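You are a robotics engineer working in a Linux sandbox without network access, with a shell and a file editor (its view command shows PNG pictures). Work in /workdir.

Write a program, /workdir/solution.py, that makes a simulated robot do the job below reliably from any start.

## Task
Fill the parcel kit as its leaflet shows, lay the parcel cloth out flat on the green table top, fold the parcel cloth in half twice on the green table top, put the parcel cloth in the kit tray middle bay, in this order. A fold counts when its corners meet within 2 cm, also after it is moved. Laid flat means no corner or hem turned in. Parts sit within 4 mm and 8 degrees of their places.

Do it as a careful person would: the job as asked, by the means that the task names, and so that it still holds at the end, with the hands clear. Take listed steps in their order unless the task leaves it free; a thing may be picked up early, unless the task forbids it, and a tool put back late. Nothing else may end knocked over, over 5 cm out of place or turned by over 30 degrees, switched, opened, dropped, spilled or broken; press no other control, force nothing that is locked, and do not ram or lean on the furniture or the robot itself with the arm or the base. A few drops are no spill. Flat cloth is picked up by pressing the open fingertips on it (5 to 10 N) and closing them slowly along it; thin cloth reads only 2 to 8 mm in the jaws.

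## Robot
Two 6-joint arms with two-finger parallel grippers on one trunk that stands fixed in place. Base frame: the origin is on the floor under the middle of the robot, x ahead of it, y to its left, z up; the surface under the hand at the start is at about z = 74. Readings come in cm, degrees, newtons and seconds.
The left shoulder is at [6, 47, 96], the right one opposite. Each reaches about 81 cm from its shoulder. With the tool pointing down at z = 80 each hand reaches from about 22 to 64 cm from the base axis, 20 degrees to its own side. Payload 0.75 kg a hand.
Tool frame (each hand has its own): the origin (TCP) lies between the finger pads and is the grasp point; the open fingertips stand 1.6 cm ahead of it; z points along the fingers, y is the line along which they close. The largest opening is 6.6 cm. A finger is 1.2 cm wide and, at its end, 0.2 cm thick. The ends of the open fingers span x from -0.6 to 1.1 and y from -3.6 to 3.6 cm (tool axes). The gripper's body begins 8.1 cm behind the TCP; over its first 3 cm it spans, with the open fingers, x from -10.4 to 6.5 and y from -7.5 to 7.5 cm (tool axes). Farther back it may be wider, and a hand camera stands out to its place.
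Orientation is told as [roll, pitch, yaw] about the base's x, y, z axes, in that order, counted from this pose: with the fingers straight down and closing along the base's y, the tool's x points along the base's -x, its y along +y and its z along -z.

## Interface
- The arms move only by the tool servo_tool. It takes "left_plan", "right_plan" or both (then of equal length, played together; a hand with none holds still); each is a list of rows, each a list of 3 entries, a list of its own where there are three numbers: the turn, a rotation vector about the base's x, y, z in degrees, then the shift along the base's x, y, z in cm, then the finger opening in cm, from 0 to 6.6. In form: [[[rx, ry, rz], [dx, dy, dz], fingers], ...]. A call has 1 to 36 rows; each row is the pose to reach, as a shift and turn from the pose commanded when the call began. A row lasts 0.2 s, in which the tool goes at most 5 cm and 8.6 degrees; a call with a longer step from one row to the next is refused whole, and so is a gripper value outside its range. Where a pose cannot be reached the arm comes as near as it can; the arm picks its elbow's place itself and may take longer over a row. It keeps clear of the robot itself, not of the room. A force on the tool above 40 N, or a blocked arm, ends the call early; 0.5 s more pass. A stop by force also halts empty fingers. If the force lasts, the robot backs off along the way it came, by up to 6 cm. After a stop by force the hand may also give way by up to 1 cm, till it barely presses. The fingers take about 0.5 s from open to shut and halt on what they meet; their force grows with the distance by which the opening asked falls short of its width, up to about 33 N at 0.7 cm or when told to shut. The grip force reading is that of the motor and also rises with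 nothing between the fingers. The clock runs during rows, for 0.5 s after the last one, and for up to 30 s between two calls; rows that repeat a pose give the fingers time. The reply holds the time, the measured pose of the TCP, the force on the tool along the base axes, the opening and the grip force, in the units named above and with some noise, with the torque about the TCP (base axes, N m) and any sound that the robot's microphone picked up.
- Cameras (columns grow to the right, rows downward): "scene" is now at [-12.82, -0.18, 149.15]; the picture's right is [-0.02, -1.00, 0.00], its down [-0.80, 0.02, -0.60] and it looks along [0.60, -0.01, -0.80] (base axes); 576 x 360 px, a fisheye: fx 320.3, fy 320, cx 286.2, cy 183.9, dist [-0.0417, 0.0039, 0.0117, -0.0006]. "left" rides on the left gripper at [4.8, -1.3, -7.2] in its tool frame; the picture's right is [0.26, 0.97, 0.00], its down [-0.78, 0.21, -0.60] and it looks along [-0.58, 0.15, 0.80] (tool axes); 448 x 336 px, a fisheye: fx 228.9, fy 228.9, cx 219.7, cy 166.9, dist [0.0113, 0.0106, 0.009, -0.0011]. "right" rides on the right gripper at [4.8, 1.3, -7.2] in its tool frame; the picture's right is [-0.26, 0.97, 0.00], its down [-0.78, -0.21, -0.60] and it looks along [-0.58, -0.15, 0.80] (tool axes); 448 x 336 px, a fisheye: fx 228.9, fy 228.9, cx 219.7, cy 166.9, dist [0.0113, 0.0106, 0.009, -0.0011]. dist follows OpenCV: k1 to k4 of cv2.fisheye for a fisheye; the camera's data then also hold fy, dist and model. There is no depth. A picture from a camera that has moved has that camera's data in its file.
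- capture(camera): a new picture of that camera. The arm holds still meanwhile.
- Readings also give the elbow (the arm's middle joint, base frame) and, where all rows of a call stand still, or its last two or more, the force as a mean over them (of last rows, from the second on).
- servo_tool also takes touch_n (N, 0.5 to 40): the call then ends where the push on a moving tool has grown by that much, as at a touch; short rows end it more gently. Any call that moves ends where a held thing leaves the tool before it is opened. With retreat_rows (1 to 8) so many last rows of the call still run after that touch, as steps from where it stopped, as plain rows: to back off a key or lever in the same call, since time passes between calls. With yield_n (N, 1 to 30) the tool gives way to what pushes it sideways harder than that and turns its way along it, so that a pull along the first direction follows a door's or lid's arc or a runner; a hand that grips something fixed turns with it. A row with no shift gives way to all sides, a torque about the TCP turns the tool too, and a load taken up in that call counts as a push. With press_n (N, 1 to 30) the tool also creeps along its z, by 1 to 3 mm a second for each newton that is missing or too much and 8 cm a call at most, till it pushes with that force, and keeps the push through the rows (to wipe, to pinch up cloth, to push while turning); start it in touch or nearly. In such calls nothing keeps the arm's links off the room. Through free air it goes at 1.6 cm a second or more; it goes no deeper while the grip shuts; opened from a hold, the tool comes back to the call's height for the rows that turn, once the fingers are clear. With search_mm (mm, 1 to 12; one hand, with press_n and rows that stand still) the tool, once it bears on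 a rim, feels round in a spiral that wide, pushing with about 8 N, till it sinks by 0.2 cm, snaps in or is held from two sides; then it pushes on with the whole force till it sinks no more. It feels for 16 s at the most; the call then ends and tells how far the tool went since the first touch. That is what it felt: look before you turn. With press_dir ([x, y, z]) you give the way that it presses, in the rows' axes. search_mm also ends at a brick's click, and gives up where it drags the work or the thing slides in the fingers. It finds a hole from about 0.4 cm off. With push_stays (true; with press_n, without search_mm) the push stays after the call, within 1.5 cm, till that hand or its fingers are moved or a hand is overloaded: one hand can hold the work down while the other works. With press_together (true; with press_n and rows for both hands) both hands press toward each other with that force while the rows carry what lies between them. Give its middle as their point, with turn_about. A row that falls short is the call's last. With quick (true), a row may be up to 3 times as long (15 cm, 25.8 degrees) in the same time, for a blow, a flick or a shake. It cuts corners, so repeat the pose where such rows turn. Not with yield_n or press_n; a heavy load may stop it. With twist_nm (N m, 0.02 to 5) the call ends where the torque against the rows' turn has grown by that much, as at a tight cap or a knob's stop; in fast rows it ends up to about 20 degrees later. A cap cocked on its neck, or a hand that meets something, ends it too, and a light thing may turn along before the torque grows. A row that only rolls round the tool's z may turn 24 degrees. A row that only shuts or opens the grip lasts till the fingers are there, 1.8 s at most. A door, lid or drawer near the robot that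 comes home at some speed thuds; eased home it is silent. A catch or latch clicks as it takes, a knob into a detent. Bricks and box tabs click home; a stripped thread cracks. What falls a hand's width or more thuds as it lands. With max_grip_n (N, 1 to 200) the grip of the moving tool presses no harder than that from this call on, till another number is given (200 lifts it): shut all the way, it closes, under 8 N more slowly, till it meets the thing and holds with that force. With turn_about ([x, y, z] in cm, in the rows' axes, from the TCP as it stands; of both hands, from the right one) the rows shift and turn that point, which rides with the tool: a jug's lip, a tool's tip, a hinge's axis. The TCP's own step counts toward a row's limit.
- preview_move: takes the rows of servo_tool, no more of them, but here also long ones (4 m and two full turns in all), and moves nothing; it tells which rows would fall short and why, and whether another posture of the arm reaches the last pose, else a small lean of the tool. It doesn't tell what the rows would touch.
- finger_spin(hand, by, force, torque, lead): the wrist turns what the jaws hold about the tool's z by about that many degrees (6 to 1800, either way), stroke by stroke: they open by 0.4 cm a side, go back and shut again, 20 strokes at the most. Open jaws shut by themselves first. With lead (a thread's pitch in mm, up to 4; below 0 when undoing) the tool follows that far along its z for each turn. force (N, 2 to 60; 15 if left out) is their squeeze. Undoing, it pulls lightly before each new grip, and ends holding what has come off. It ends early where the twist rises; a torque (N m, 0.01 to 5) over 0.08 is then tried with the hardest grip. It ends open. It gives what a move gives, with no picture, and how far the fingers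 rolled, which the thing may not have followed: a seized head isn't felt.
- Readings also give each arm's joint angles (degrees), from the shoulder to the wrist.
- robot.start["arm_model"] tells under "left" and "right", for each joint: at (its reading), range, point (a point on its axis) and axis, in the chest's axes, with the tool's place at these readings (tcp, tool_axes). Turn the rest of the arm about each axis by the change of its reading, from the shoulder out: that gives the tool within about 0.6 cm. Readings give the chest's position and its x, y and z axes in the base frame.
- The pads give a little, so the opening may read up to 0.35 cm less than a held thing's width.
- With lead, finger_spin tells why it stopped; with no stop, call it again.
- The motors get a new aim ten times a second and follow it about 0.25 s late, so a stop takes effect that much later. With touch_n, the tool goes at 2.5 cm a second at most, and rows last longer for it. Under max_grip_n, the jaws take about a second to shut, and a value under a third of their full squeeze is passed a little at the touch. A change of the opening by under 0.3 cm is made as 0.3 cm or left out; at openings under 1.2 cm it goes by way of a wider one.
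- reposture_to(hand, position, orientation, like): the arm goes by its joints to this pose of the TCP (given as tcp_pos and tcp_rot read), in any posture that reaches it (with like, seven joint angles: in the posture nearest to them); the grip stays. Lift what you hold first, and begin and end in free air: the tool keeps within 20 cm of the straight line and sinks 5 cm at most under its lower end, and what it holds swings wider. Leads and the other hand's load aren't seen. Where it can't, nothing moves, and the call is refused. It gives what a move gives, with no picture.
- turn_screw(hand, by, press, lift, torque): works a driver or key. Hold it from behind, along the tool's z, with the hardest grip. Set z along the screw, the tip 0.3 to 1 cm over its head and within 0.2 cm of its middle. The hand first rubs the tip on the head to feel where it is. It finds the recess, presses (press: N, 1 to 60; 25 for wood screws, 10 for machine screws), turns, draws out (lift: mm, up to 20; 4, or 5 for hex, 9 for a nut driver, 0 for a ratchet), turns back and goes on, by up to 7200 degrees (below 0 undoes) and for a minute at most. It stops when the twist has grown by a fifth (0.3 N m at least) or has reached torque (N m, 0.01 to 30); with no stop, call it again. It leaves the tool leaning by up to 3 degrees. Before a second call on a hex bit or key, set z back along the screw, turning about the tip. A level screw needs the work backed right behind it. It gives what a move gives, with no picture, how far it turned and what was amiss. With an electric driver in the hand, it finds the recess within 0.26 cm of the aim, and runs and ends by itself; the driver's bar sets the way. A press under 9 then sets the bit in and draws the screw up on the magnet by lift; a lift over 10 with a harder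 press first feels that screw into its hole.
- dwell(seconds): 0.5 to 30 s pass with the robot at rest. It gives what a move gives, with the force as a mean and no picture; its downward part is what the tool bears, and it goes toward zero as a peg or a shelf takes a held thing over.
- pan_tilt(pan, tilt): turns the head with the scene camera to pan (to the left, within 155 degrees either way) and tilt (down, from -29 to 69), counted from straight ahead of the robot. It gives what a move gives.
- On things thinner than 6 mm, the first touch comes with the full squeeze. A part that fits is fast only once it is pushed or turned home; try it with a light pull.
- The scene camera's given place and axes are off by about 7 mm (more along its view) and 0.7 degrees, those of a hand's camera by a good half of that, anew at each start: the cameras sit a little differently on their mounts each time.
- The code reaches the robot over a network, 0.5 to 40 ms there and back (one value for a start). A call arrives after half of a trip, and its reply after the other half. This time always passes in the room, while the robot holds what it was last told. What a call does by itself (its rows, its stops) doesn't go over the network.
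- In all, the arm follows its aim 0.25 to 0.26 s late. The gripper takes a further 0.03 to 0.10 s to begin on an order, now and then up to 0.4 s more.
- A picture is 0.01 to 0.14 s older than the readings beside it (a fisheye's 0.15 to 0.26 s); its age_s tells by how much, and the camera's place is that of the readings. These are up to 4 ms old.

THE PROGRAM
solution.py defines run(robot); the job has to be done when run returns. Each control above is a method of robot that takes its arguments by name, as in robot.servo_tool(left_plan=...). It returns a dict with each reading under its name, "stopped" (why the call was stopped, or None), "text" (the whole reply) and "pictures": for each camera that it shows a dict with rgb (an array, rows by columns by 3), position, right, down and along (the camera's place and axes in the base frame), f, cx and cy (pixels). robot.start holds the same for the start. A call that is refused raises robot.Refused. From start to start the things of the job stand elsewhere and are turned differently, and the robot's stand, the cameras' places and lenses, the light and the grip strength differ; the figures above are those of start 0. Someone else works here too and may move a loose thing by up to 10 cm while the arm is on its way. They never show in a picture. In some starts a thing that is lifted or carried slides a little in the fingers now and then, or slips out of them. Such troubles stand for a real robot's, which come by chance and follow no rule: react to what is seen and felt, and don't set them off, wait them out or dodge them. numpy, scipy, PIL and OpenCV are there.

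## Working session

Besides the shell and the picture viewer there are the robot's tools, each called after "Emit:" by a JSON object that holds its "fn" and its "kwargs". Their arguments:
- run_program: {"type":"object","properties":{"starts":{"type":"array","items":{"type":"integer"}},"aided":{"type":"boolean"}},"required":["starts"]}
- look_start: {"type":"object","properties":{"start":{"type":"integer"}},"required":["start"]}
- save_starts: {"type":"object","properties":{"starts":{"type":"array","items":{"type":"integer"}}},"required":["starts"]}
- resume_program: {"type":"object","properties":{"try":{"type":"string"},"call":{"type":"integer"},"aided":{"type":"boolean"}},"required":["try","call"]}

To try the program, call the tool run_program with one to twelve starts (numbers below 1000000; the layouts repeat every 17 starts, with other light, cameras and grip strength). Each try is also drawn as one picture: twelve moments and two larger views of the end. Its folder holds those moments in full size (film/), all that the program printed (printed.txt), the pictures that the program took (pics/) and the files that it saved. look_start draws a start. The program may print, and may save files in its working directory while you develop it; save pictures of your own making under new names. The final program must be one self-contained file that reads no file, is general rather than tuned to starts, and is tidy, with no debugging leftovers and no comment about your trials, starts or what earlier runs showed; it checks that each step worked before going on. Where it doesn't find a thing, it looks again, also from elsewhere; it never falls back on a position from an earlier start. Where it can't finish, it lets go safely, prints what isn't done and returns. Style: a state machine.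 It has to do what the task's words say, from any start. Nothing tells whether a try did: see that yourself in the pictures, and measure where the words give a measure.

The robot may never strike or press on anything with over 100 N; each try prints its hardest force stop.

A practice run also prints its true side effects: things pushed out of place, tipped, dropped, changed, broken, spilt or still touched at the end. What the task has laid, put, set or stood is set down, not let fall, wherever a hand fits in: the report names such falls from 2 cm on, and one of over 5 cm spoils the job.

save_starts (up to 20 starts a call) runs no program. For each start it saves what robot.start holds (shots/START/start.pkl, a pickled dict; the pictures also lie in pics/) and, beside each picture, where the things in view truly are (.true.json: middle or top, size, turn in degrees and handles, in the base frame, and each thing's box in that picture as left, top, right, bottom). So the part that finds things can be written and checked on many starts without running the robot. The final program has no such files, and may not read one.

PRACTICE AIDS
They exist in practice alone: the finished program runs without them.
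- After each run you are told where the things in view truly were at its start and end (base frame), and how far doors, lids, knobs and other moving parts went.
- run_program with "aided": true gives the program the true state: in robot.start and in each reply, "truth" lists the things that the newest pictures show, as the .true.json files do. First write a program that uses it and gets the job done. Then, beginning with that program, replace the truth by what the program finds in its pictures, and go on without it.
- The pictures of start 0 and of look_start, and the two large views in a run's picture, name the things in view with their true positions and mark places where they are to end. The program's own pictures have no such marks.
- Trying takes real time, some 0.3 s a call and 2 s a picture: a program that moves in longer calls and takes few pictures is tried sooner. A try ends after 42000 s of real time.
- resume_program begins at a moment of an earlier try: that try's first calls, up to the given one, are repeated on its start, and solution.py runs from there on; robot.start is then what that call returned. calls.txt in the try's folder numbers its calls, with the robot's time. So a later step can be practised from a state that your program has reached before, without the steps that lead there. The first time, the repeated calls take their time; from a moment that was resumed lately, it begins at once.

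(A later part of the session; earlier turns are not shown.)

```bash
cd /workdir; for s in 111 112 113 114 115 116 117 118 119 120 121 122; do echo "== $s $(grep -h 'XP VARIANT' runs/026_start$s/log.txt | cut -c1-60) $(grep -h 'REAL MIN' runs/026_start$s/log.txt | cut -c1-60)"; grep -h "\] did " runs/026_start$s/log.txt | sed -E 's/.*did (.*) min (.*)/\1@\2/' | awk -F@ '{ if ($1!="take" && $1!="seat" && $1!="set down" && $1 != "inspect") printf "%s@%d ", $1, $2}'; echo; done
```

```text
== 111 [0 0] XP VARIANT {'depth': 4.1} [527 1071] REAL MIN 93.62 cpu 113.55
wake@0 calibrate@3 survey@3 pass on@6 pass on@11 draw out@43 pull@45 pull@48 pull@51 pull@53 pull@55 pull@57 spread@67 pull@69 pull@72 fold@78 fold over@87 stow@87 slide@93 
== 112 [0 0] XP VARIANT {'depth': 4.1} [564 1092] REAL MIN 95.60 cpu 115.53
wake@0 calibrate@3 survey@4 pass on@6 pass on@15 draw out@46 pull@49 pull@51 pull@53 pull@56 pull@58 spread@66 pull@69 pull@71 pull@73 fold@79 fold over@95 
== 113 [0 0] XP VARIANT {'depth': 4.1} [440 823] REAL MIN 50.74 cpu 69.62
wake@0 calibrate@3 survey@3 pass on@6 recover@9 recover@13 pass on@18 give up@50 finish@50 
== 114 [0 0] XP VARIANT {'depth': 4.1} [531 1065] REAL MIN 91.76 cpu 103.49
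wake@0 calibrate@3 survey@3 pass on@6 pass on@10 recover@19 recover@35 draw out@47 pull@49 pull@52 pull@54 pull@56 pull@59 fold@66 fold over@78 stow@79 slide@83 stow@91 check@91 finish@91 
== 115 [0 0] XP VARIANT {'depth': 4.85} [484 970] REAL MIN 88.58 cpu 97.47
wake@0 calibrate@3 survey@4 pass on@6 pass on@11 draw out@42 pull@45 pull@47 pull@50 pull@52 pull@55 spread@65 fold@70 fold over@88 
== 116 [0 0] XP VARIANT {'depth': 4.85} [499 951] REAL MIN 87.24 cpu 89.82
wake@0 calibrate@3 survey@3 pass on@6 pass on@10 draw out@37 pull@39 pull@41 pull@43 pull@45 fold@51 fold over@62 stow@62 slide@68 stow@86 check@87 finish@87 
== 117 [0 0] XP VARIANT {'depth': 4.1} [542 1075] REAL MIN 94.62 cpu 98.39
wake@0 calibrate@3 survey@4 pass on@7 pass on@10 draw out@40 pull@43 pull@45 pull@47 pull@49 pull@52 spread@59 fold@67 fold over@82 stow@83 slide@86 stow@94 check@94 finish@94 
== 118 [0 0] XP VARIANT {'depth': 4.85} [186 404] REAL MIN 22.56 cpu 50.65
wake@0 calibrate@3 survey@4 pass on@6 pass on@10 recover@18 recover@19 recover@20 recover@20 recover@21 recover@21 recover@22 give up@22 finish@22 
== 119 [0 0] XP VARIANT {'depth': 4.85} [490 967] REAL MIN 76.12 cpu 111.94
wake@0 calibrate@3 survey@4 pass on@7 pass on@10 draw out@48 pull@50 pull@53 pull@55 pull@58 pull@59 spread@69 pull@73 pull@75 
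== 120 [0 0] XP VARIANT {'depth': 4.1} [539 1068] REAL MIN 100.73 cpu 95.59
wake@0 calibrate@3 survey@4 pass on@6 pass on@10 draw out@45 pull@47 pull@50 pull@53 pull@55 fold@61 fold over@74 stow@75 slide@81 stow@100 check@100 finish@100 
== 121 [0 0] XP VARIANT {'depth': 4.85} [457 912] REAL MIN 77.96 cpu 80.98
wake@0 calibrate@3 survey@3 pass on@6 pass on@11 draw out@41 pull@43 pull@45 fold@52 fold over@63 stow@64 slide@70 stow@77 check@77 finish@77 
== 122 [0 0] XP VARIANT {'depth': 4.85} [499 975] REAL MIN 82.47 cpu 90.46
wake@0 calibrate@3 survey@4 pass on@6 pass on@10 draw out@40 pull@42 pull@45 pull@47 pull@49 fold@54 fold over@72 stow@72 slide@77 stow@82 check@82 finish@82 
```

```bash
cd /workdir/dev; python3 t60.py 026 "111,112,114,115,116,117,119,120,121,122" 2>&1 | cut -c1-220 | head -120
```

```text
Traceback (most recent call last):
  File "/workdir/dev/t60.py", line 15, in <module>
    R=rows(sys.argv[1],s); print('==',s); k0=next((i for i,r in enumerate(R) if r[0]=='f-taken'),1)-1
  File "/workdir/dev/t60.py", line 6, in rows
    for l in open(f'/workdir/runs/{run}_start{s}/log.txt'):
             ~~~~^^^^^^^^^^^^^^^^^^^^^^^^^^^^^^^^^^^^^^^^^
FileNotFoundError: [Errno 2] No such file or directory: '/workdir/runs/026_start111,112,114,115,116,117,119,120,121,122/log.txt'
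```

```bash
cd /workdir/dev; python3 t60.py 026 "111 112 114 115 116 117 120 121 122" 2>&1 | cut -c1-200 | head -150
```

```text
== 111
     lift 0 ((left 4.50 0.25) (right 4.50 0.20))
   464 f-taken      c1-c0 [24.4 -2.   0. ] c2-c3 [24.6 -2.6  0. ]
   466 f-hanging    c1-c0 [-0.7 -1.7  1.1] c2-c3 [ 0.1 -1.7 -0.3]
   467 f-grazed     c1-c0 [-0.2 -1.3  1. ] c2-c3 [ 0.4 -1.8  0. ]
   468 f-landed     c1-c0 [ 2.1 -1.3  0.4] c2-c3 [ 0.6 -2.1 -0.4]
   470 f-released   c1-c0 [ 2.1 -1.5  0.5] c2-c3 [ 0.7 -2.2 -0.3]
   474 looked       c1-c0 [ 2.1 -1.5  0.5] c2-c3 [ 0.7 -2.2 -0.3]
   479 before       c1-c0 [ 2.1 -1.5  0.5] c2-c3 [ 0.7 -2.2 -0.3]
     lift 0 ((left 4.70 0.30) (right 4.70 0.30))
   489 taken        c1-c0 [ 2.2 -1.3  0.4] c2-c3 [-0.5 -0.2 -0.7]
   491 drawn        c1-c0 [ 2.2 -1.3  0.4] c2-c3 [-0.5 -0.5 -0.4]
   493 aim          5.9/8.1 c0 [0.  0.  0.1] c1 [ 2.2 -1.2  0.5] c2 [ 1.2 -5.8  5.4] c3 [ 1.8 -5.5  5.8]
   497 folded       3.0/3.8 c0 [0.  0.  0.1] c1 [ 2.3 -1.4  0.3] c2 [ 1.4 -2.7  2.4] c3 [ 1.5 -1.8  1.2]
   504 wiped        3.0/3.9 c0 [0.  0.  0.1] c1 [ 2.2 -1.4  0.3] c2 [ 1.3 -2.7  2.6] c3 [ 1.4 -1.8  1.3]
   509 wiped        2.6/2.7 c0 [0.  0.  0.1] c1 [ 2.3 -1.3  0.3] c2 [ 1.  -0.1  1.7] c3 [ 1.9 -1.8  0.8]
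   513 looked       2.6/2.7 c0 [0.  0.  0.1] c1 [ 2.3 -1.3  0.3] c2 [ 1.  -0.1  1.7] c3 [ 1.9 -1.8  0.8]
   516 before slide 2.6/2.7 c0 [0.  0.  0.1] c1 [ 2.3 -1.3  0.3] c2 [ 1.  -0.1  1.7] c3 [ 1.9 -1.8  0.8]
   527 slid         2.7/2.7 c0 [0.  0.  0.1] c1 [-1.5 -2.2  0.3] c2 [-0.2 -0.9  1.8] c3 [-1.9 -1.7  0.8]
== 112
     lift 0 ((left 4.50 0.22) (right 4.50 0.23))
   491 f-taken      c1-c0 [24.8 -0.9 -0.1] c2-c3 [25.9  0.9  0. ]
   493 f-hanging    c1-c0 [ 0.6 -1.8  1.2] c2-c3 [ 0.4 -0.1  0. ]
   494 f-grazed     c1-c0 [ 2.9 -1.   0.9] c2-c3 [ 0.  -0.2 -0.1]
   495 f-landed     c1-c0 [ 2.4 -1.1 -0.4] c2-c3 [ 0.8  0.2 -0.7]
   497 f-released   c1-c0 [ 2.4 -1.1 -0.3] c2-c3 [ 0.8  0.2 -0.6]
   501 looked       c1-c0 [ 2.4 -1.1 -0.3] c2-c3 [ 0.8  0.2 -0.6]
   506 before       c1-c0 [ 2.4 -1.1 -0.3] c2-c3 [ 0.8  0.2 -0.6]
     lift 0 ((left 4.70 0.88) (right 4.70 0.22))
     lift 1 ((left 4.20 1.05))
     lift 2 ((left 3.70 0.24))
   544 taken        c1-c0 [ 2.5 -0.9 -0.4] c2-c3 [ 1.2 -2.5 -1.3]
   546 drawn        c1-c0 [ 2.5 -0.9 -0.4] c2-c3 [13.  -1.7 -7.7]
   548 aim          c1-c0 [ 2.6 -0.9 -0.4] c2-c3 [11.3 -8.1 -3.4]
   552 folded       c3-c0 [1.9 1.3 1.3] c2-c1 [ 9.  -9.9  0.3]
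   559 wiped        c1-c0 [ 2.6 -0.7 -0.2] c2-c3 [10.7 -9.4 -1.3]
   564 wiped        c1-c0 [ 2.6 -0.7 -0.1] c2-c3 [ 10.9 -10.   -0.9]
== 114
     lift 0 ((left 4.50 0.22) (right 4.50 0.24))
   437 f-taken      c1-c0 [25.8 -1.3 -0.2] c2-c3 [25.7 -1.   0. ]
   439 f-hanging    c1-c0 [ 0.6 -1.6  0. ] c2-c3 [ 0.9 -0.5  0.2]
   440 f-grazed     c1-c0 [ 1.1 -1.4  0.5] c2-c3 [ 1.5 -0.2  0. ]
   441 f-landed     c1-c0 [ 0.7 -0.3 -0.3] c2-c3 [ 1.2 -0.2  0. ]
   443 f-released   c1-c0 [ 0.6 -0.3 -0.3] c2-c3 [ 1.4 -0.3  0. ]
   447 looked       c1-c0 [ 0.6 -0.3 -0.3] c2-c3 [ 1.4 -0.3  0. ]
   452 before       c1-c0 [ 0.6 -0.3 -0.3] c2-c3 [ 1.4 -0.3  0. ]
     lift 0 ((left 4.70 0.36) (right 4.70 0.22))
   462 taken        c1-c0 [ 0.7 -0.2 -0.3] c2-c3 [ 1.3  0.5 -0.8]
   464 drawn        c1-c0 [ 0.7 -0.2 -0.3] c2-c3 [ 1.3 -0.3 -0.8]
   466 aim          5.7/8.2 c0 [0.  0.  0.7] c1 [ 0.6 -0.3  0.4] c2 [ 1.9 -5.4  5.9] c3 [ 0.7 -5.5  6.7]
   470 folded       2.9/3.1 c0 [0.  0.  0.6] c1 [ 0.6 -0.3  0.3] c2 [ 1.6 -2.3  2. ] c3 [0.3 0.3 1.9]
   476 wiped        2.9/3.1 c0 [0.  0.  0.6] c1 [ 0.6 -0.3  0.3] c2 [ 1.5 -2.3  2. ] c3 [0.3 0.3 1.9]
   481 wiped        1.9/1.9 c0 [0.  0.  0.6] c1 [ 0.6 -0.3  0.3] c2 [ 1.3 -0.8  1.5] c3 [0.1 0.7 1.4]
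   486 looked       1.9/1.9 c0 [0.  0.  0.6] c1 [ 0.6 -0.3  0.3] c2 [ 1.3 -0.8  1.5] c3 [0.1 0.7 1.4]
   489 before slide 1.9/1.9 c0 [0.  0.  0.6] c1 [ 0.6 -0.3  0.3] c2 [ 1.3 -0.8  1.5] c3 [0.1 0.7 1.4]
   501 slid         1.8/1.8 c0 [0.  0.  0.6] c1 [-0.3 -0.6  0.3] c2 [-0.8 -1.3  1.4] c3 [ 0.6 -0.2  1.4]
   507 looked       1.8/1.8 c0 [0.  0.  0.6] c1 [-0.3 -0.6  0.3] c2 [-0.8 -1.3  1.4] c3 [ 0.6 -0.2  1.4]
   510 s-before     1.8/1.8 c0 [0.  0.  0.6] c1 [-0.3 -0.6  0.3] c2 [-0.8 -1.3  1.4] c3 [ 0.6 -0.2  1.4]
     lift 0 ((right 5.00 0.76))
   520 s-taken      1.8/1.8 c0 [0.  0.  0.6] c1 [-0.3 -0.5  0.3] c2 [-0.8 -1.2  1.5] c3 [ 0.7 -0.2  1.5]
   522 s-raised     1.9/1.9 c0 [0.  0.  0.6] c1 [-0.3 -0.6  0.4] c2 [-1.3 -1.   1.4] c3 [ 0.4 -0.1  1.5]
   524 s-half       1.6/3.0 c0 [0.  0.  0.5] c1 [-0.5 -0.5  0.3] c2 [-0.9 -0.4  3.3] c3 [0.6 0.1 1.2]
   526 s-landed     2.6/2.7 c0 [0.  0.  1.2] c1 [ 0.5 -0.7  1.3] c2 [-2.1 -0.4  1.8] c3 [-0.1  0.   1.9]
   528 s-opened     2.6/2.7 c0 [0.  0.  1.2] c1 [ 0.5 -0.7  1.3] c2 [-2.1 -0.5  1.8] c3 [-0.1  0.   1.9]
   530 stowed       2.6/2.7 c0 [0.  0.  1.2] c1 [ 0.5 -0.7  1.3] c2 [-2.1 -0.5  1.8] c3 [-0.1  0.   1.9]
== 115
     lift 0 ((left 4.50 0.21) (right 4.50 0.21))
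   411 f-taken      c1-c0 [25.3 -0.1 -0.3] c2-c3 [25.8  0.   0. ]
   413 f-hanging    c1-c0 [1.4 0.1 0. ] c2-c3 [ 1.1  0.1 -0.2]
   414 f-grazed     c1-c0 [ 1.2 -0.1  0. ] c2-c3 [ 0.7 -0.1 -0.4]
   415 f-landed     c1-c0 [ 0.6  0.  -0.3] c2-c3 [ 0.1  0.  -0.9]
   417 f-released   c1-c0 [ 0.6  0.  -0.2] c2-c3 [ 0.2  0.  -0.9]
   421 looked       c1-c0 [ 0.6  0.  -0.2] c2-c3 [ 0.2  0.  -0.9]
   426 before       c1-c0 [ 0.6  0.  -0.2] c2-c3 [ 0.2  0.  -0.9]
     lift 0 ((left 4.70 0.75) (right 4.70 1.09))
     lift 1 ((left 4.20 0.26))
     lift 2 ((left 4.50 0.39))
   464 taken        c1-c0 [0.9 0.3 0. ] c2-c3 [-0.8  0.1  0.1]
   466 drawn        c1-c0 [0.9 0.4 0. ] c2-c3 [-0.6  0.2 -0.3]
   468 aim          5.7/7.5 c0 [0.  0.  0.3] c1 [0.9 0.3 0.3] c2 [ 1.4 -5.   5.2] c3 [ 2.1 -5.3  5.2]
   472 folded       2.2/3.3 c0 [0.  0.  0.1] c1 [1.  0.5 0.1] c2 [0.9 0.2 1.7] c3 [1.8 1.3 2.5]
   479 wiped        2.1/3.2 c0 [0.  0.  0.1] c1 [0.9 0.5 0.1] c2 [0.8 0.2 1.7] c3 [1.6 1.3 2.5]
   484 wiped        2.5/2.9 c0 [0.  0.  0.1] c1 [0.9 0.4 0.1] c2 [0.6 1.2 1.3] c3 [1.3 2.1 1.7]
== 116
     lift 0 ((left 4.50 0.23) (right 4.50 0.20))
   379 f-taken      c1-c0 [24.2 -0.4 -0.1] c2-c3 [26.  -0.5  0. ]
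   381 f-hanging    c1-c0 [ 5.3 -0.9 -1.5] c2-c3 [ 1.3 -0.4  0. ]
   382 f-grazed     c1-c0 [ 2.3 -0.8  0. ] c2-c3 [ 0.7 -0.5  0. ]
   383 f-landed     c1-c0 [-0.1 -0.2 -0.3] c2-c3 [ 0.9 -0.2  0. ]
   385 f-released   c1-c0 [ 0.  -0.2 -0.3] c2-c3 [ 0.9 -0.2  0. ]
   389 looked       c1-c0 [ 0.  -0.2 -0.3] c2-c3 [ 0.9 -0.2  0. ]
   393 before       c1-c0 [ 0.  -0.2 -0.3] c2-c3 [ 0.9 -0.2  0. ]
     lift 0 ((left 4.70 0.49) (right 4.70 0.81))
   403 taken        c1-c0 [ 0.  -0.2 -0.3] c2-c3 [ 0.5  0.6 -0.1]
   405 drawn        c1-c0 [ 0.  -0.1 -0.3] c2-c3 [ 0.7  0.2 -0.5]
   407 aim          6.4/8.3 c0 [0.  0.  0.4] c1 [ 0.  -0.1  0.1] c2 [ 0.7 -5.9  5. ] c3 [ 0.1 -6.4  5.5]
   411 folded       2.1/2.8 c0 [0.  0.  0.4] c1 [-0.1 -0.2  0.1] c2 [ 0.7 -2.   2.1] c3 [0.3 0.1 1.7]
   418 wiped        1.5/2.2 c0 [0.  0.  0.4] c1 [ 0.  -0.2  0.1] c2 [ 0.8 -1.   2. ] c3 [0.4 0.4 1.3]
   423 wiped        0.9/1.6 c0 [0.  0.  0.4] c1 [-0.1 -0.1  0.1] c2 [ 0.7 -0.2  1.5] c3 [0.3 0.6 1.1]
   427 looked       0.9/1.6 c0 [0.  0.  0.4] c1 [-0.1 -0.1  0.1] c2 [ 0.7 -0.2  1.5] c3 [0.3 0.6 1.1]
   431 before slide 0.9/1.6 c0 [0.  0.  0.4] c1 [-0.1 -0.1  0.1] c2 [ 0.7 -0.2  1.5] c3 [0.3 0.6 1.1]
   441 slid         0.9/1.7 c0 [0.  0.  0.4] c1 [-0.1  0.2  0.1] c2 [-0.2 -0.7  1.5] c3 [ 0.6 -0.3  1.1]
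   444 looked       0.9/1.7 c0 [0.  0.  0.4] c1 [-0.1  0.2  0.1] c2 [-0.2 -0.7  1.5] c3 [ 0.6 -0.3  1.1]
   447 s-before     0.9/1.7 c0 [0.  0.  0.4] c1 [-0.1  0.2  0.1] c2 [-0.2 -0.7  1.5] c3 [ 0.6 -0.3  1.1]
     lift 0 ((right 5.75 0.38))
     lift 1 ((right 6.05 0.31))
     lift 2 ((right 6.35 0.22))
   488 s-taken      3.9/3.9 c0 [0.  0.  0.4] c1 [-0.1  0.1  0.1] c2 [-3.2  0.5  1.5] c3 [ 0.5 -0.6  1.1]
   490 s-raised     4.6/4.6 c0 [0.  0.  0.4] c1 [-0.1  0.1  0.1] c2 [-4.   0.4  1.6] c3 [ 0.5 -0.6  1.1]
   492 s-half       3.8/4.9 c0 [0.  0.  0.3] c1 [0.  0.1 0.1] c2 [-3.   0.6  3.5] c3 [ 0.6 -0.7  0.5]
   494 s-landed     2.6/2.8 c0 [0.  0.  3.3] c1 [0.3 0.3 3.2] c2 [-2.2  0.9  2. ] c3 [-1.3 -0.7  3.9]
   496 s-opened     2.5/2.8 c0 [0.  0.  3.3] c1 [0.3 0.3 3.2] c2 [-2.1  0.9  1.9] c3 [-1.3 -0.7  3.9]
   498 stowed       2.5/2.8 c0 [0.  0.  3.3] c1 [0.3 0.3 3.2] c2 [-2.1  0.9  1.9] c3 [-1.3 -0.7  3.9]
== 117
     lift 0 ((left 4.50 0.21) (right 4.50 0.21))
   432 f-taken      c1-c0 [23.9 -1.9 -0.3] c2-c3 [26.  -1.8  0.5]
   434 f-hanging    c1-c0 [ 1.8 -1.  -1.7] c2-c3 [ 1.6 -1.1 -0.1]
   435 f-grazed     c1-c0 [-0.7 -0.4 -0.2] c2-c3 [ 1.6 -1.2  0. ]
   436 f-landed     c1-c0 [-1.2 -0.8  0.1] c2-c3 [ 0.5 -0.7 -0.4]
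   438 f-released   c1-c0 [-1.1 -0.8  0.3] c2-c3 [ 0.6 -0.7 -0.4]
   442 looked       c1-c0 [-1.1 -0.8  0.3] c2-c3 [ 0.6 -0.7 -0.4]
   447 before       c1-c0 [-1.1 -0.8  0.3] c2-c3 [ 0.6 -0.7 -0.4]
     lift 0 ((left 4.70 0.80) (right 4.70 0.21))
     lift 1 ((left 4.20 0.32))
   473 taken        c1-c0 [-0.9 -0.5  0.1] c2-c3 [ 1.6  0.1 -0.3]
   475 drawn        c1-c0 [-0.7 -0.6  0.1] c2-c3 [ 1.5 -0.3  0. ]
   477 aim          6.4/8.1 c0 [0.  0.  0.6] c1 [-0.7 -0.7  0.7] c2 [ 3.5 -5.3  5.7] c3 [ 2.  -5.2  6. ]
   481 folded       5.2/5.2 c0 [0.  0.  0.7] c1 [-0.8 -0.7  0.5] c2 [ 3.1 -4.2  0.6] c3 [ 2.4 -3.1  2.1]
   488 wiped        7.8/7.9 c0 [0.  0.  0.2] c1 [-0.9 -0.7  0.3] c2 [ 3.4 -4.   0.6] c3 [1.5 3.6 1.6]
   493 wiped        4.7/4.9 c0 [0.  0.  0.2] c1 [-0.8 -0.6  0.3] c2 [1.5 3.4 1.5] c3 [1.4 3.6 1.6]
   498 looked       4.7/4.9 c0 [0.  0.  0.2] c1 [-0.8 -0.6  0.3] c2 [1.5 3.4 1.5] c3 [1.4 3.6 1.6]
   502 before slide 4.7/4.9 c0 [0.  0.  0.2] c1 [-0.8 -0.6  0.3] c2 [1.5 3.4 1.5] c3 [1.4 3.6 1.6]
   512 slid         4.7/4.9 c0 [0.  0.  0.2] c1 [-0.5  0.9  0.3] c2 [ 3.2 -1.9  1.5] c3 [ 3.4 -1.8  1.6]
   518 looked       4.7/4.9 c0 [0.  0.  0.2] c1 [-0.5  0.9  0.3] c2 [ 3.2 -1.9  1.5] c3 [ 3.4 -1.8  1.6]
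   521 s-before     4.7/4.9 c0 [0.  0.  0.2] c1 [-0.5  0.9  0.3] c2 [ 3.2 -1.9  1.5] c3 [ 3.4 -1.8  1.6]
     lift 0 ((right 5.00 0.73))
   531 s-taken      4.9/5.0 c0 [0.  0.  0.2] c1 [-0.6  0.9  0.3] c2 [ 3.2 -1.7  1.6] c3 [ 3.5 -1.7  1.6]
   533 s-raised     5.0/5.2 c0 [0.  0.  0.2] c1 [-0.8  0.7  0.2] c2 [ 3.7 -1.   1.6] c3 [ 3.9 -1.   1.6]
   535 s-half       5.9/5.9 c0 [0.  0.  1.1] c1 [0.1 0.2 0.9] c2 [ 5.7 -0.7  1.8] c3 [ 5.8 -0.8  1.5]
   537 s-landed     4.2/4.3 c0 [0.  0.  0.7] c1 [0.2 0.2 0.5] c2 [ 3.3 -0.3  2.2] c3 [ 4.1 -0.8  1.9]
   539 s-opened     4.2/4.3 c0 [0.  0.  0.7] c1 [0.2 0.2 0.5] c2 [ 3.4 -0.3  2. ] c3 [ 4.1 -0.8  1.9]
   541 stowed       4.2/4.3 c0 [0.  0.  0.7] c1 [0.2 0.2 0.5] c2 [ 3.4 -0.3  2. ] c3 [ 4.1 -0.8  1.9]
== 120
     lift 0 ((left 4.50 0.22) (right 4.50 0.22))
   415 f-taken      c1-c0 [24.3 -0.6 -0.2] c2-c3 [26.1  1.   0. ]
   417 f-hanging    c1-c0 [ 1.1 -1.6  1.3] c2-c3 [0.8 0.2 0. ]
   418 f-grazed     c1-c0 [ 2.7 -0.8  0.9] c2-c3 [1.3 0.6 0. ]
   419 f-landed     c1-c0 [ 2.5 -1.  -0.7] c2-c3 [ 0.8  0.4 -0.1]
   421 f-released   c1-c0 [ 2.5 -0.9 -0.6] c2-c3 [ 0.9  0.4 -0.1]
   425 looked       c1-c0 [ 2.5 -0.9 -0.6] c2-c3 [ 0.9  0.4 -0.1]
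```

```bash
cd /workdir/dev; python3 t60.py 026 "120 121 122" 2>&1 | cut -c1-200 | grep -v -E "f-taken|f-grazed|f-released|before|looked"; cd ..; grep -h -E "\] level|\] lifted" runs/026_start1*/log.txt | cut -c1-200 | grep -A1 level | grep -v "^--"
```

```text
== 120
     lift 0 ((left 4.50 0.22) (right 4.50 0.22))
   417 f-hanging    c1-c0 [ 1.1 -1.6  1.3] c2-c3 [0.8 0.2 0. ]
   419 f-landed     c1-c0 [ 2.5 -1.  -0.7] c2-c3 [ 0.8  0.4 -0.1]
     lift 0 ((left 4.70 0.37) (right 4.70 0.67))
   440 taken        c1-c0 [ 2.6 -0.9 -0.7] c2-c3 [ 0.6  0.5 -1. ]
   442 drawn        c1-c0 [ 2.6 -0.7 -0.6] c2-c3 [ 0.1 -0.7 -1.2]
   444 aim          4.5/7.1 c0 [0. 0. 1.] c1 [ 2.6 -0.6  0.4] c2 [ 1.9 -4.1  5.3] c3 [ 1.4 -4.1  6.5]
   448 folded       3.2/3.4 c0 [0.  0.  0.6] c1 [ 2.6 -0.6  0.3] c2 [ 1.8 -0.2  1.7] c3 [1.5 2.4 1.5]
   454 wiped        3.3/3.5 c0 [0.  0.  0.6] c1 [ 2.7 -0.6  0.3] c2 [ 1.8 -0.3  1.6] c3 [1.5 2.5 1.5]
   459 wiped        3.5/3.7 c0 [0.  0.  0.6] c1 [ 2.6 -0.6  0.3] c2 [1.6 0.8 1.3] c3 [1.4 2.7 1.3]
   479 slid         3.4/3.5 c0 [0.  0.  0.6] c1 [-0.9 -2.5  0.3] c2 [ 0.6 -1.7  1.3] c3 [ 2.4 -1.8  1.3]
     lift 0 ((right 5.00 0.33))
     lift 1 ((right 5.30 0.37))
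     lift 2 ((right 5.60 0.37))
   528 s-taken      2.6/3.1 c0 [0.  0.  0.6] c1 [-0.6 -2.5  0.3] c2 [ 0.  -1.3  1.3] c3 [ 1.8 -1.5  2. ]
   530 s-raised     2.6/3.1 c0 [0.  0.  0.6] c1 [-0.4 -2.6  0.3] c2 [ 0.2 -1.3  1.3] c3 [ 1.9 -1.4  2. ]
   532 s-half       2.4/2.9 c0 [0.  0.  4.1] c1 [-0.4 -2.4  3.1] c2 [-0.4 -1.1  4.4] c3 [ 0.8 -1.4  5.5]
   534 s-landed     2.5/2.9 c0 [0.  0.  1.1] c1 [-1.  -2.3  0.7] c2 [-0.5 -1.1  1.7] c3 [ 1.  -1.5  2.6]
   536 s-opened     2.4/2.8 c0 [0.  0.  1.1] c1 [-0.8 -2.3  0.7] c2 [-0.4 -1.1  1.7] c3 [ 1.2 -1.5  2.5]
   538 stowed       2.4/2.8 c0 [0.  0.  1.1] c1 [-0.8 -2.3  0.7] c2 [-0.4 -1.1  1.7] c3 [ 1.2 -1.5  2.5]
== 121
     lift 0 ((left 4.50 0.24) (right 4.50 0.21))
   366 f-hanging    c1-c0 [ 2.1 -0.1 -2. ] c2-c3 [ 0.5 -0.3  0. ]
   368 f-landed     c1-c0 [-1.3 -0.2 -0.1] c2-c3 [ 0.5 -0.3 -0.4]
     lift 0 ((left 4.70 0.51) (right 4.70 0.90))
   389 taken        c1-c0 [-1.3 -0.3 -0.1] c2-c3 [ 0.4  0.8 -0.5]
   391 drawn        c1-c0 [-1.3 -0.3 -0.1] c2-c3 [ 0.1  0.  -1.3]
   393 aim          6.1/8.5 c0 [0.  0.  0.3] c1 [-1.2 -0.3  0.1] c2 [ 0.  -5.6  5.3] c3 [-0.4 -6.1  6.2]
   397 folded       2.2/2.7 c0 [0.  0.  0.3] c1 [-1.3 -0.3  0.1] c2 [-0.4 -1.8  2.1] c3 [-0.8  0.4  1.4]
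   403 wiped        2.0/2.6 c0 [0.  0.  0.3] c1 [-1.3 -0.4  0.1] c2 [-0.4 -1.8  2.1] c3 [-0.8  0.2  1.5]
   408 wiped        1.2/1.6 c0 [0.  0.  0.3] c1 [-1.2 -0.3  0.1] c2 [-0.4 -0.4  1.5] c3 [-0.8  0.6  0.9]
   427 slid         1.4/1.6 c0 [0.  0.  0.3] c1 [-0.4  1.3  0.1] c2 [-0.5  0.5  1.5] c3 [0.5 0.9 0.9]
     lift 0 ((right 5.75 0.63))
   446 s-taken      1.4/1.6 c0 [0.  0.  0.3] c1 [-0.4  1.3  0.1] c2 [-0.7  0.5  1.5] c3 [0.4 0.9 0.9]
   448 s-raised     1.4/1.6 c0 [0.  0.  0.3] c1 [-0.5  1.3  0.1] c2 [-0.9  0.6  1.5] c3 [0.2 0.9 0.9]
   450 s-half       1.0/2.9 c0 [0.  0.  0.5] c1 [0.5 0.9 0.1] c2 [-0.1  0.7  2.9] c3 [0.5 0.8 1. ]
   452 s-landed     2.2/2.6 c0 [0.  0.  0.7] c1 [0.7 0.6 0.5] c2 [-1.5  0.8  1.8] c3 [-0.1  0.6  1.5]
   454 s-opened     2.2/2.6 c0 [0.  0.  0.7] c1 [0.7 0.6 0.5] c2 [-1.5  0.8  1.9] c3 [-0.1  0.6  1.5]
   456 stowed       2.2/2.6 c0 [0.  0.  0.7] c1 [0.7 0.6 0.5] c2 [-1.5  0.8  1.9] c3 [-0.1  0.6  1.5]
== 122
     lift 0 ((left 4.50 0.22) (right 4.50 0.20))
   395 f-hanging    c1-c0 [ 2.2 -0.5 -2. ] c2-c3 [ 0.4 -0.5  0.1]
   397 f-landed     c1-c0 [-1.6 -0.5 -0.7] c2-c3 [ 0.7 -0.6 -0.3]
     lift 0 ((left 4.70 0.73) (right 4.70 0.92))
     lift 1 ((left 4.20 0.36))
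   432 taken        c1-c0 [-1.3 -0.2 -0.6] c2-c3 [-0.4  0.1 -0.7]
   434 drawn        c1-c0 [-1.3 -0.1 -0.6] c2-c3 [-0.3 -0.4 -0.7]
   436 aim          4.5/7.3 c0 [0.  0.  0.8] c1 [-1.3 -0.3  0.2] c2 [-0.2 -4.5  5.3] c3 [ 0.3 -4.4  6. ]
   440 folded       1.4/2.2 c0 [0.  0.  0.3] c1 [-1.3 -0.4  0.2] c2 [-0.4 -0.9  2.2] c3 [-0.2  0.1  1.9]
   447 wiped        1.4/2.2 c0 [0.  0.  0.3] c1 [-1.3 -0.4  0.2] c2 [-0.4 -0.8  2.2] c3 [-0.2  0.1  2. ]
   452 wiped        1.5/1.9 c0 [0.  0.  0.3] c1 [-1.3 -0.2  0.2] c2 [-0.7  0.7  1.5] c3 [-0.7  1.2  1.4]
   469 slid         1.5/1.9 c0 [0.  0.  0.3] c1 [-0.2  1.3  0.2] c2 [0.7 0.7 1.5] c3 [1.1 0.5 1.4]
     lift 0 ((right 5.75 0.73))
   488 s-taken      1.5/1.9 c0 [0.  0.  0.3] c1 [-0.3  1.3  0.2] c2 [0.1 0.7 1.5] c3 [1.  0.5 1.4]
   490 s-raised     1.4/1.8 c0 [0.  0.  0.3] c1 [-0.4  1.3  0.2] c2 [-0.4  0.8  1.5] c3 [0.7 0.6 1.5]
   492 s-half       1.9/2.3 c0 [0.  0.  0.2] c1 [-0.3  1.2  0.1] c2 [-0.9  1.5  1.7] c3 [0.7 0.4 1. ]
   494 s-landed     2.2/2.3 c0 [0.  0.  1.4] c1 [0.1 0.9 1.1] c2 [-1.7  1.4  2. ] c3 [-0.4  0.1  2.7]
   496 s-opened     2.2/2.3 c0 [0.  0.  1.4] c1 [0.  0.9 1.1] c2 [-1.7  1.4  2. ] c3 [-0.4  0.1  2.7]
   498 stowed       2.2/2.3 c0 [0.  0.  1.4] c1 [0.  0.9 1.1] c2 [-1.7  1.4  2. ] c3 [-0.4  0.1  2.7]
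[484 978] level ((left 0.20 table 0.09 rise 0.13) (right 0.20 table -0.03 rise 0.17))
[488 991] lifted 0 ((left 4.70 0.30) (right 4.70 0.30))
[511 985] level ((left 0.20 table -0.02 rise 0.22) (right 0.20 table -0.04 rise 0.18))
[515 993] lifted 0 ((left 4.70 0.88) (right 4.70 0.22))
[525 1009] level ((left 0.20 table -0.04 rise 0.21))
[529 1017] lifted 1 ((left 4.20 1.05))
[539 1033] level ((left 0.20 table -0.03 rise 0.20))
[543 1045] lifted 2 ((left 3.70 0.24))
[457 914] level ((left 0.20 table 0.00 rise 0.20) (right 0.20 table 0.10 rise 0.16))
[461 926] lifted 0 ((left 4.70 0.36) (right 4.70 0.22))
[515 1031] level ((right 0.40 table 0.10 rise 0.29))
[519 1044] lifted 0 ((right 5.00 0.76))
[431 862] level ((left 0.20 table -0.05 rise 0.20) (right 0.20 table 0.09 rise 0.15))
[435 875] lifted 0 ((left 4.70 0.75) (right 4.70 1.09))
[445 892] level ((left 0.20 table -0.04 rise 0.22))
[449 899] lifted 1 ((left 4.20 0.26))
[459 915] level ((left 0.20 table -0.02 rise 0.16))
[463 923] lifted 2 ((left 4.50 0.39))
[398 751] level ((left 0.20 table -0.12 rise 0.21) (right 0.20 table -0.08 rise 0.16))
[402 760] lifted 0 ((left 4.70 0.49) (right 4.70 0.81))
[453 859] level ((right 0.40 table -0.11 rise 0.23))
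[457 868] lifted 0 ((right 5.75 0.38))
[468 886] level ((right 0.40 table -0.14 rise 0.23))
[472 895] lifted 1 ((right 6.05 0.31))
[483 915] level ((right 0.40 table -0.11 rise 0.22))
[487 928] lifted 2 ((right 6.35 0.22))
[452 898] level ((left 0.20 table -0.11 rise 0.23) (right 0.20 table 0.05 rise 0.14))
[457 907] lifted 0 ((left 4.70 0.80) (right 4.70 0.21))
[468 926] level ((left 0.20 table -0.02 rise 0.15))
[472 938] lifted 1 ((left 4.20 0.32))
[526 1041] level ((right 0.40 table 0.14 rise 0.28))
[530 1054] lifted 0 ((right 5.00 0.73))
[435 858] level ((left 0.20 table -0.01 rise 0.21) (right 0.20 table 0.05 rise 0.14))
[439 871] lifted 0 ((left 4.70 0.37) (right 4.70 0.67))
[493 975] level ((right 0.40 table 0.24 rise 0.30))
[497 993] lifted 0 ((right 5.00 0.33))
[508 1011] level ((right 0.40 table 0.25 rise 0.32))
[512 1019] lifted 1 ((right 5.30 0.37))
[523 1038] level ((right 0.40 table 0.26 rise 0.27))
[527 1047] lifted 2 ((right 5.60 0.37))
[384 769] level ((left 0.20 table -0.01 rise 0.21) (right 0.20 table 0.02 rise 0.15))
[388 778] lifted 0 ((left 4.70 0.51) (right 4.70 0.90))
[441 880] level ((right 0.40 table 0.01 rise 0.29))
[445 889] lifted 0 ((right 5.75 0.63))
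[413 814] level ((left 0.20 table -0.11 rise 0.22) (right 0.20 table 0.02 rise 0.16))
[417 822] lifted 0 ((left 4.70 0.73) (right 4.70 0.92))
[427 839] level ((left 0.20 table -0.12 rise 0.26))
[431 846] lifted 1 ((left 4.20 0.36))
[483 944] level ((right 0.40 table 0.09 rise 0.27))
[487 953] lifted 0 ((right 5.75 0.73))
```

```bash
cd /workdir
for s in 111 112 114 115 116 117 120 121 122; do echo "== $s"; grep -h -B3 -A1 "before fold" runs/026_start$s/log.txt | grep -v gone| cut -c1-330 | tail -3 | head -2;  done; ls runs/026_start121/dbg | tail -50 | tr '\n' ' '; ls runs/026_start121/keep | tail -40 | tr '\n' ' '; cat dev/dbg.py | head -150
```

```text
== 111
[455 917] fold way ((38.60 -11.30) (38.50 30.00)) [29.5 13.5] 1.65
[458 921] TRUE before fold ((23.70 30.36 74.10) (51.41 28.47 74.10) (53.31 -11.52 74.10) (24.69 -8.33 74.10)) open 0.98 top 75.50 d01 27.8 d32 28.8 d03 38.7 d12 40.0 max 51.3
== 112
[483 929] fold way ((36.10 -11.30) (35.90 29.60)) [29.5 13.5] 1.51
[486 933] TRUE before fold ((20.91 28.95 74.20) (48.91 28.91 74.10) (50.50 -10.79 74.10) (21.10 -11.75 74.10)) open 0.97 top 74.90 d01 28.0 d32 29.4 d03 40.7 d12 39.7 max 49.5
== 114
[428 854] fold way ((38.90 -10.70) (39.20 29.70)) [29.5 13.5] 1.66
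[431 859] TRUE before fold ((24.36 30.39 74.20) (53.35 28.92 74.10) (52.97 -11.88 74.10) (23.69 -9.91 74.10)) open 0.95 top 75.90 d01 29.0 d32 29.3 d03 40.3 d12 40.8 max 51.0
== 115
[403 809] fold way ((33.50 -10.90) (33.80 30.10)) [29.5 13.5] 1.82
[406 814] TRUE before fold ((19.62 30.16 74.60) (47.93 29.57 74.10) (48.21 -10.43 74.70) (19.51 -10.85 74.60)) open 0.95 top 75.30 d01 28.3 d32 28.7 d03 41.0 d12 40.0 max 49.6
== 116
[371 696] fold way ((38.20 -11.40) (38.30 29.90)) [29.5 13.5] 1.47
[374 700] TRUE before fold ((23.21 29.74 74.10) (52.71 30.39 74.10) (52.82 -11.01 74.10) (23.32 -11.56 74.10)) open 0.99 top 74.50 d01 29.5 d32 29.5 d03 41.3 d12 41.4 max 51.2
== 117
[424 837] fold way ((35.60 -10.80) (37.60 30.30)) [29.5 13.5] 1.71
[427 841] TRUE before fold ((23.34 31.57 74.40) (51.43 29.49 74.20) (50.42 -11.41 74.70) (21.32 -9.93 74.10)) open 0.98 top 75.10 d01 28.2 d32 29.1 d03 41.5 d12 40.9 max 50.8
== 120
[407 800] fold way ((39.60 -10.50) (39.20 30.50)) [29.5 13.5] 1.64
[410 805] TRUE before fold ((24.24 29.84 74.50) (52.14 29.81 74.10) (54.02 -10.18 74.10) (24.62 -11.15 74.10)) open 0.97 top 74.80 d01 27.9 d32 29.4 d03 41.0 d12 40.0 max 49.9
== 121
[356 711] fold way ((35.60 -11.40) (35.10 30.10)) [29.5 13.5] 1.76
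[359 715] TRUE before fold ((20.63 29.60 74.10) (50.02 30.66 74.10) (50.09 -10.84 74.10) (20.70 -11.60 74.30)) open 0.99 top 74.70 d01 29.4 d32 29.4 d03 41.2 d12 41.5 max 51.4
== 122
[385 755] fold way ((35.90 -11.40) (35.40 29.80)) [29.5 13.5] 1.75
[388 760] TRUE before fold ((20.58 29.75 74.30) (50.28 30.52 74.10) (50.35 -11.19 74.10) (20.95 -11.75 74.30)) open 1.00 top 74.60 d01 29.7 d32 29.4 d03 41.5 d12 41.7 max 51.5
0313_v-left.jpg 0314_v-right.jpg 0315_top.jpg 0315_v-scene.jpg 0318_v-left.jpg 0319_v-right.jpg 0328_v-left.jpg 0329_v-right.jpg 0330_top.jpg 0330_v-scene.jpg 0332_v-left.jpg 0333_v-right.jpg 0341_v-left.jpg 0342_v-right.jpg 0343_top.jpg 0343_v-scene.jpg 0345_v-left.jpg 0346_v-right.jpg 0354_v-left.jpg 0355_v-right.jpg 0356_top.jpg 0356_v-scene.jpg 0358_v-left.jpg 0359_v-right.jpg 0372_v-left.jpg 0373_v-right.jpg 0374_top.jpg 0374_v-scene.jpg 0378_v-left.jpg 0379_v-right.jpg 0389_taken-left.jpg 0391_v-scene.jpg 0393_v-left.jpg 0397_folded-left.jpg 0410_v-left.jpg 0412_v-right.jpg 0413_top.jpg 0413_v-scene.jpg 0416_v-right.jpg 0429_v-right.jpg 0430_v-scene.jpg 0432_v-right.jpg 0433_top.jpg 0433_v-scene.jpg 0436_v-right.jpg 0446_s-taken-right.jpg 0448_s-raised-scene.jpg 0450_s-half-scene.jpg 0452_s-landed-right.jpg 0456_check-right.jpg view0318_v-left.pkl view0319_v-right.pkl view0328_v-left.pkl view0329_v-right.pkl view0330_v-scene.pkl view0332_v-left.pkl view0333_v-right.pkl view0341_v-left.pkl view0342_v-right.pkl view0343_v-scene.pkl view0345_v-left.pkl view0346_v-right.pkl view0354_v-left.pkl view0355_v-right.pkl view0356_v-scene.pkl view0358_v-left.pkl view0359_v-right.pkl view0372_v-left.pkl view0373_v-right.pkl view0374_v-scene.pkl view0378_v-left.pkl view0379_v-right.pkl view0389_taken-left.pkl view0391_v-scene.pkl view0393_v-left.pkl view0397_folded-left.pkl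 view0410_v-left.pkl view0412_v-right.pkl view0413_v-scene.pkl view0416_v-right.pkl view0429_v-right.pkl view0430_v-scene.pkl view0432_v-right.pkl view0433_v-scene.pkl view0436_v-right.pkl view0446_s-taken-right.pkl view0448_s-raised-scene.pkl view0450_s-half-scene.pkl view0452_s-landed-right.pkl view0456_check-right.pkl import numpy as np, pickle, cv2, time, os
from PIL import Image
np.set_printoptions(suppress=True,linewidth=220,precision=2)
QUIET=[False]; ECHO=[False]; STATE={'t':0,'n':0}
def fmt(a):
    if isinstance(a,np.ndarray) and a.shape==(4,4):
        return 'P(%.2f %.2f %.2f|x %.1f|z %.3f %.3f %.3f)'%(*a[:3,3],np.degrees(np.arctan2(a[1,0],a[0,0])),*a[:3,2])
    if isinstance(a,(float,np.floating)): return '%.2f'%a
    if isinstance(a,(list,tuple)): return '('+' '.join(fmt(x) for x in a)+')'
    return str(a)
def log(*a):
    s='[%d %.0f] '%(STATE['n'],STATE['t'])+' '.join(fmt(x) for x in a)
    if ECHO[0]: print(s)
    elif not QUIET[0]:
        with open('log.txt','a') as f: f.write(s+'\n')
def keep(name,obj):
    if ECHO[0] or QUIET[0]: return
    os.makedirs('keep',exist_ok=True)
    pickle.dump(obj,open('keep/%s.pkl'%name,'wb'))
def overlay(view,items=(),z=1):
    im=view.rgb.copy(); im[view.hidden>0]=im[view.hidden>0]//2+np.uint8([0,0,50])
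    im=cv2.resize(im,None,fx=z,fy=z,interpolation=cv2.INTER_CUBIC)
    for k,it in enumerate(items):
        P=it[0].edges(it[1],view.eye)[0] if isinstance(it,tuple) else np.reshape(it,(-1,3))
        for u in (view.pixel(P)+.5)*z-.5: cv2.circle(im,(int(round(u[0])),int(round(u[1]))),1 if isinstance(it,tuple) else 2,[(0,255,255),(255,255,0),(255,0,255)][k%3],-1)
    return im
def snap(name,view,items=()):
    if ECHO[0] or QUIET[0]: return
    os.makedirs('dbg',exist_ok=True)
    im=view if isinstance(view,np.ndarray) else overlay(view,items,2)
    Image.fromarray(im).save('dbg/%04d_%s.jpg'%(STATE['n'],name.replace(' ','_')),quality=90)
def truth(thing):
    """the true entry nearest to a thing's supposed middle, as text"""
    try:
        T=thing.T;m=thing.middle if hasattr(thing.shape,'length') else T[:3,3]-T[:3,2]*thing.shape.half[2]
        t=min((t for t in STATE['truth'] if t['name']==thing.shape.name),key=lambda t:np.linalg.norm(t['centre']-m))
        return 'mine-true %s true %s yaw %s tilt %s'%((m-t['centre']).round(2),t['centre'],t.get('yaw'),t.get('tilt'))
    except Exception as e: return ''
def _shared(G): return {k:v for k,v in G.items() if k in ('TRAY','BLACK','PINK','REEL','BOTTLE','CANDLE','WAX','SEAL','LEAFLET')}
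def checkpoint(job,state,G):
    if ECHO[0] or QUIET[0]: return
    ids={id(v):k for k,v in _shared(G).items()};ids[id(job.rig.robot)]='robot'
    class P(pickle.Pickler):
        def persistent_id(s,o):
            if isinstance(o,type) and G.get(o.__name__) is o: return 'class '+o.__name__
            return ids.get(id(o))
        def reducer_override(s,o):
            if type(o).__name__=='View': return (object.__new__,(type(o),),dict(o.__dict__,maps=None))
            return NotImplemented
    os.makedirs('keep',exist_ok=True)
    P(open('keep/ck%04d.pkl'%STATE['n'],'wb'),2).dump((job,state,dict(STATE)))
def restore(path,robot,G):
    class U(pickle.Unpickler):
        def persistent_load(s,k): return robot if k=='robot' else G[k[6:]] if k.startswith('class ') else G[k]
    job,state,st=U(open(path,'rb')).load();STATE.update(st)
    import glob; fs=glob.glob(os.path.dirname(path)+'/view*.pkl')
    if fs: BIAS[0]=pickle.load(open(sorted(fs)[-1],'rb'))['bias']
    return job,state
def resumed(robot,G):
    """(job,state) if this run is a resume; dev/resume.json maps 'time' of the moment to a checkpoint"""
    import glob,json
    if robot.start.get('time',0)<1: return None
    best=None
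    for d in open('/workdir/dev/resume.txt').read().split():
        for l in open(f'/workdir/runs/{d}/log.txt'):
            if ' CHECKPOINT ' in l:
                w=l.split();k=w.index('CHECKPOINT');miss=abs(float(w[k+2])-robot.start['left_tcp_pos'][0])+abs(float(w[k+3])-robot.start['right_tcp_pos'][1])+abs(float(w[k+4])-robot.start['time'])/20
                if best is None or miss<=best[0]: best=(miss,f'/workdir/runs/{d}/keep/ck%04d.pkl'%int(w[k+1]))
    job,state=restore(best[1],robot,G);log('resumed',best)
    return job,state
def mark(job,state,G):
    log('STATE',state,'CHECKPOINT',STATE['n'],job.rig.left.fk(job.rig.left.q)[0,3],job.rig.right.fk(job.rig.right.q)[1,3],float(STATE['t']))
    checkpoint(job,state,G)
# ---- cloth
V={}; BIAS=[np.eye(4)]
def tc():
    return next((t for t in STATE.get('truth') or [] if t['name']=='parcel cloth'),None)
def own():
    t=tc(); return None if not t or 'own_corners' not in t else np.array(t['own_corners'])@BIAS[0][:3,:3].T+BIAS[0][:3,3]
def view(c,v,name='v'):
    if ECHO[0] or QUIET[0]: return
    name+='-'+(v.arm.name if v.arm else 'scene'); snap(name,v.rgb)
    if V.get('keep'): keep('view%04d_%s'%(STATE['n'],name),dict(rgb=v.rgb,lens=v.lens,frame=v.frame,hidden=v.hidden,reference=v.reference,arm=v.arm and v.arm.name,truth=STATE.get('truth') or [],tcps=[b.tcp for b in c.rig.arms],bias=BIAS[0],tray=c.rig.things[0].T,leaflet=c.rig.things[3].T))
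def status(name):
    C=own()
    if C is not None:
        D=np.linalg.norm(C[:,None]-C,axis=-1)
        log('TRUE',name,C.round(2).tolist(),'open',tc()['lies_open'],'top',tc()['top_z'],'d01 %.1f d32 %.1f d03 %.1f d12 %.1f max %.1f'%(D[0,1],D[3,2],D[0,3],D[1,2],D.max()))
def shots(c,name):
    if not V.get('shots'): return
    for a in [a for a in c.rig.arms if a.tcp[0,3]>18 and abs(a.tcp[1,3])<56][:2]+[None]*(name!='pinched'): view(c,c.rig.picture(a),name)
    status(name); log('widths',[a.width for a in c.rig.arms],[a.tcp[:3,3] for a in c.rig.arms])
def crease(c,across):
    C=own()
    if C is None: return ''
    out=[]
    for a,b in (c.rig.arms,c.rig.arms[::-1]):
        p,q=[x.tcp[:3,:3]@(.25,0,1.6)+x.tcp[:3,3] for x in (a,b)]; d=(C-p)@across; near=np.linalg.norm(C-p,axis=1)<np.linalg.norm(C-q,axis=1)
        out.append(d[near].round(2).tolist())
    return 'true offsets %s'%out
def outline(c,vs):
    status('look')
    if ECHO[0] or QUIET[0]: return
    o=c.outline; m=o.middle; H=27; st=H/195; g=np.arange(H,-H,-st)[:390]; P=np.stack(np.meshgrid(g+m[0],g+m[1],[74.15],indexing='ij'),-1)[:,:,0]; acc=0;w=0
    for v in vs:
        k=v.sees(P)*(1/np.linalg.norm(P-v.eye,axis=-1))**8; u=v.pixel(P).astype(np.float32); acc=acc+k[...,None]*cv2.remap(v.rgb,u[...,0],u[...,1],cv2.INTER_LINEAR); w=w+k
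    im=np.ascontiguousarray(np.uint8(acc/(w[...,None]+1e-40))); U=lambda p:(int(round((m[1]+H-p[1])/st)),int(round((m[0]+H-p[0])/st)))
    for p,s in zip(o.rim,o.sure): cv2.circle(im,U(p),0,(0,0,255) if s else (255,0,255))
    for k,p in enumerate(own() if own() is not None else []): cv2.circle(im,U(p),2,(255,0,0),-1); cv2.putText(im,str(k),U(p-(2,0,0)),0,.4,(255,0,0),1)
    for k in o.corners()[:6]:
        a=np.radians(k.inward); cv2.line(im,U(k.point),U(k.point+2.3*np.array([np.cos(a),np.sin(a),0])),(0,255,255),1); cv2.putText(im,'%d'%(100*k.score),U(k.point+(1,0,0)),0,.45,(255,255,0),1)
    cv2.putText(im,'%.0f %.0f'%tuple(m[:2]),(300,385),0,.45,(255,255,255),1); snap('top',im)
def behind(corner,folds,share):
    """the true verdict, where there is one"""
    C=own()
    if C is None or not V.get('true behind'): return share
    near=C[np.argsort(np.linalg.norm(C[:,:2]-corner[:2],axis=1))[:2*folds]]
    low=near[:,2].min()<75.6; log('true behind',low,near[:,2]); return float(low)
def quick(c,name,arm=None,corner=None):
    "perhaps one hand picture, and the true tips"
    if not V.get('quick'): return
    if arm: view(c,c.rig.picture(arm),name)
    C=own(); nm=np.linalg.norm
    if C is None: return
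    D=nm(C[:,None]-C,axis=-1); H=nm(C[:,None,:2]-C[:,:2],axis=-1); P=np.array([.25,0,1.6])
    near=[(a.name[0],k,t.round(1).tolist()) for a in c.rig.arms for k in range(4) for t in [a.tcp[:3,:3].T@(C[k]-a.tcp[:3,3])-P] if nm(t)<8 and a.width<3]
    log('XP',name,'spread %.1f (3d %.1f)'%(H.max(),D.max()),'rel',(C-np.r_[C[:,:2].mean(0),74]).round(1).tolist(),'mean',C.mean(0)[:2],*(['corner',corner[:2]] if corner is not None else []),*(['tool',near,[a.width for a in c.rig.arms]] if near else []))
    return H.max()
def scene(c,name):
    if V.get('quick'): view(c,c.rig.picture(),name); quick(c,name)
def trace(rig,name):
    C=own() if V.get('trace') and name=='servo_tool' and not (ECHO[0] or QUIET[0]) else None
    if C is not None:
        import json
        with open('trace.txt','a') as f: f.write(json.dumps([STATE['n'],C.round(2).tolist(),[(a.tcp[:3,:3]@(.25,0,1.6)+a.tcp[:3,3]).round(2).tolist()+[a.width] for a in rig.arms],tc()['lies_open']])+'\n')
RR=np.array([(-14.6,20.6),(14.6,20.6),(14.6,-20.6),(-14.6,-20.6)])
def errors(C):
    "how far each true corner lies inward of the best rectangle: (across, along)"
    best=None; C=C[:,:2]; norm=lambda a:np.linalg.norm(a,axis=-1)
    for M in (RR,RR*(1,-1)):
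        for drop in (None,0,1,2,3):
            k=[i for i in range(4) if i!=drop]; a=M[k]-M[k].mean(0); b=C[k]-C[k].mean(0)
            t=np.arctan2((a[:,0]*b[:,1]-a[:,1]*b[:,0]).sum(),(a*b).sum()); Q=np.array([[np.cos(t),-np.sin(t)],[np.sin(t),np.cos(t)]])
            d=((M-M[k].mean(0))@Q.T+C[k].mean(0)-C)@Q*np.sign(M); s=np.minimum(norm(d),1.2).sum()
            if best is None or s<best[0]: best=(s,d)
    return best[1]
def verdict(c,fault):
    C=own()
    if C is None or ECHO[0] or QUIET[0]: return fault
    if c.folds:
```

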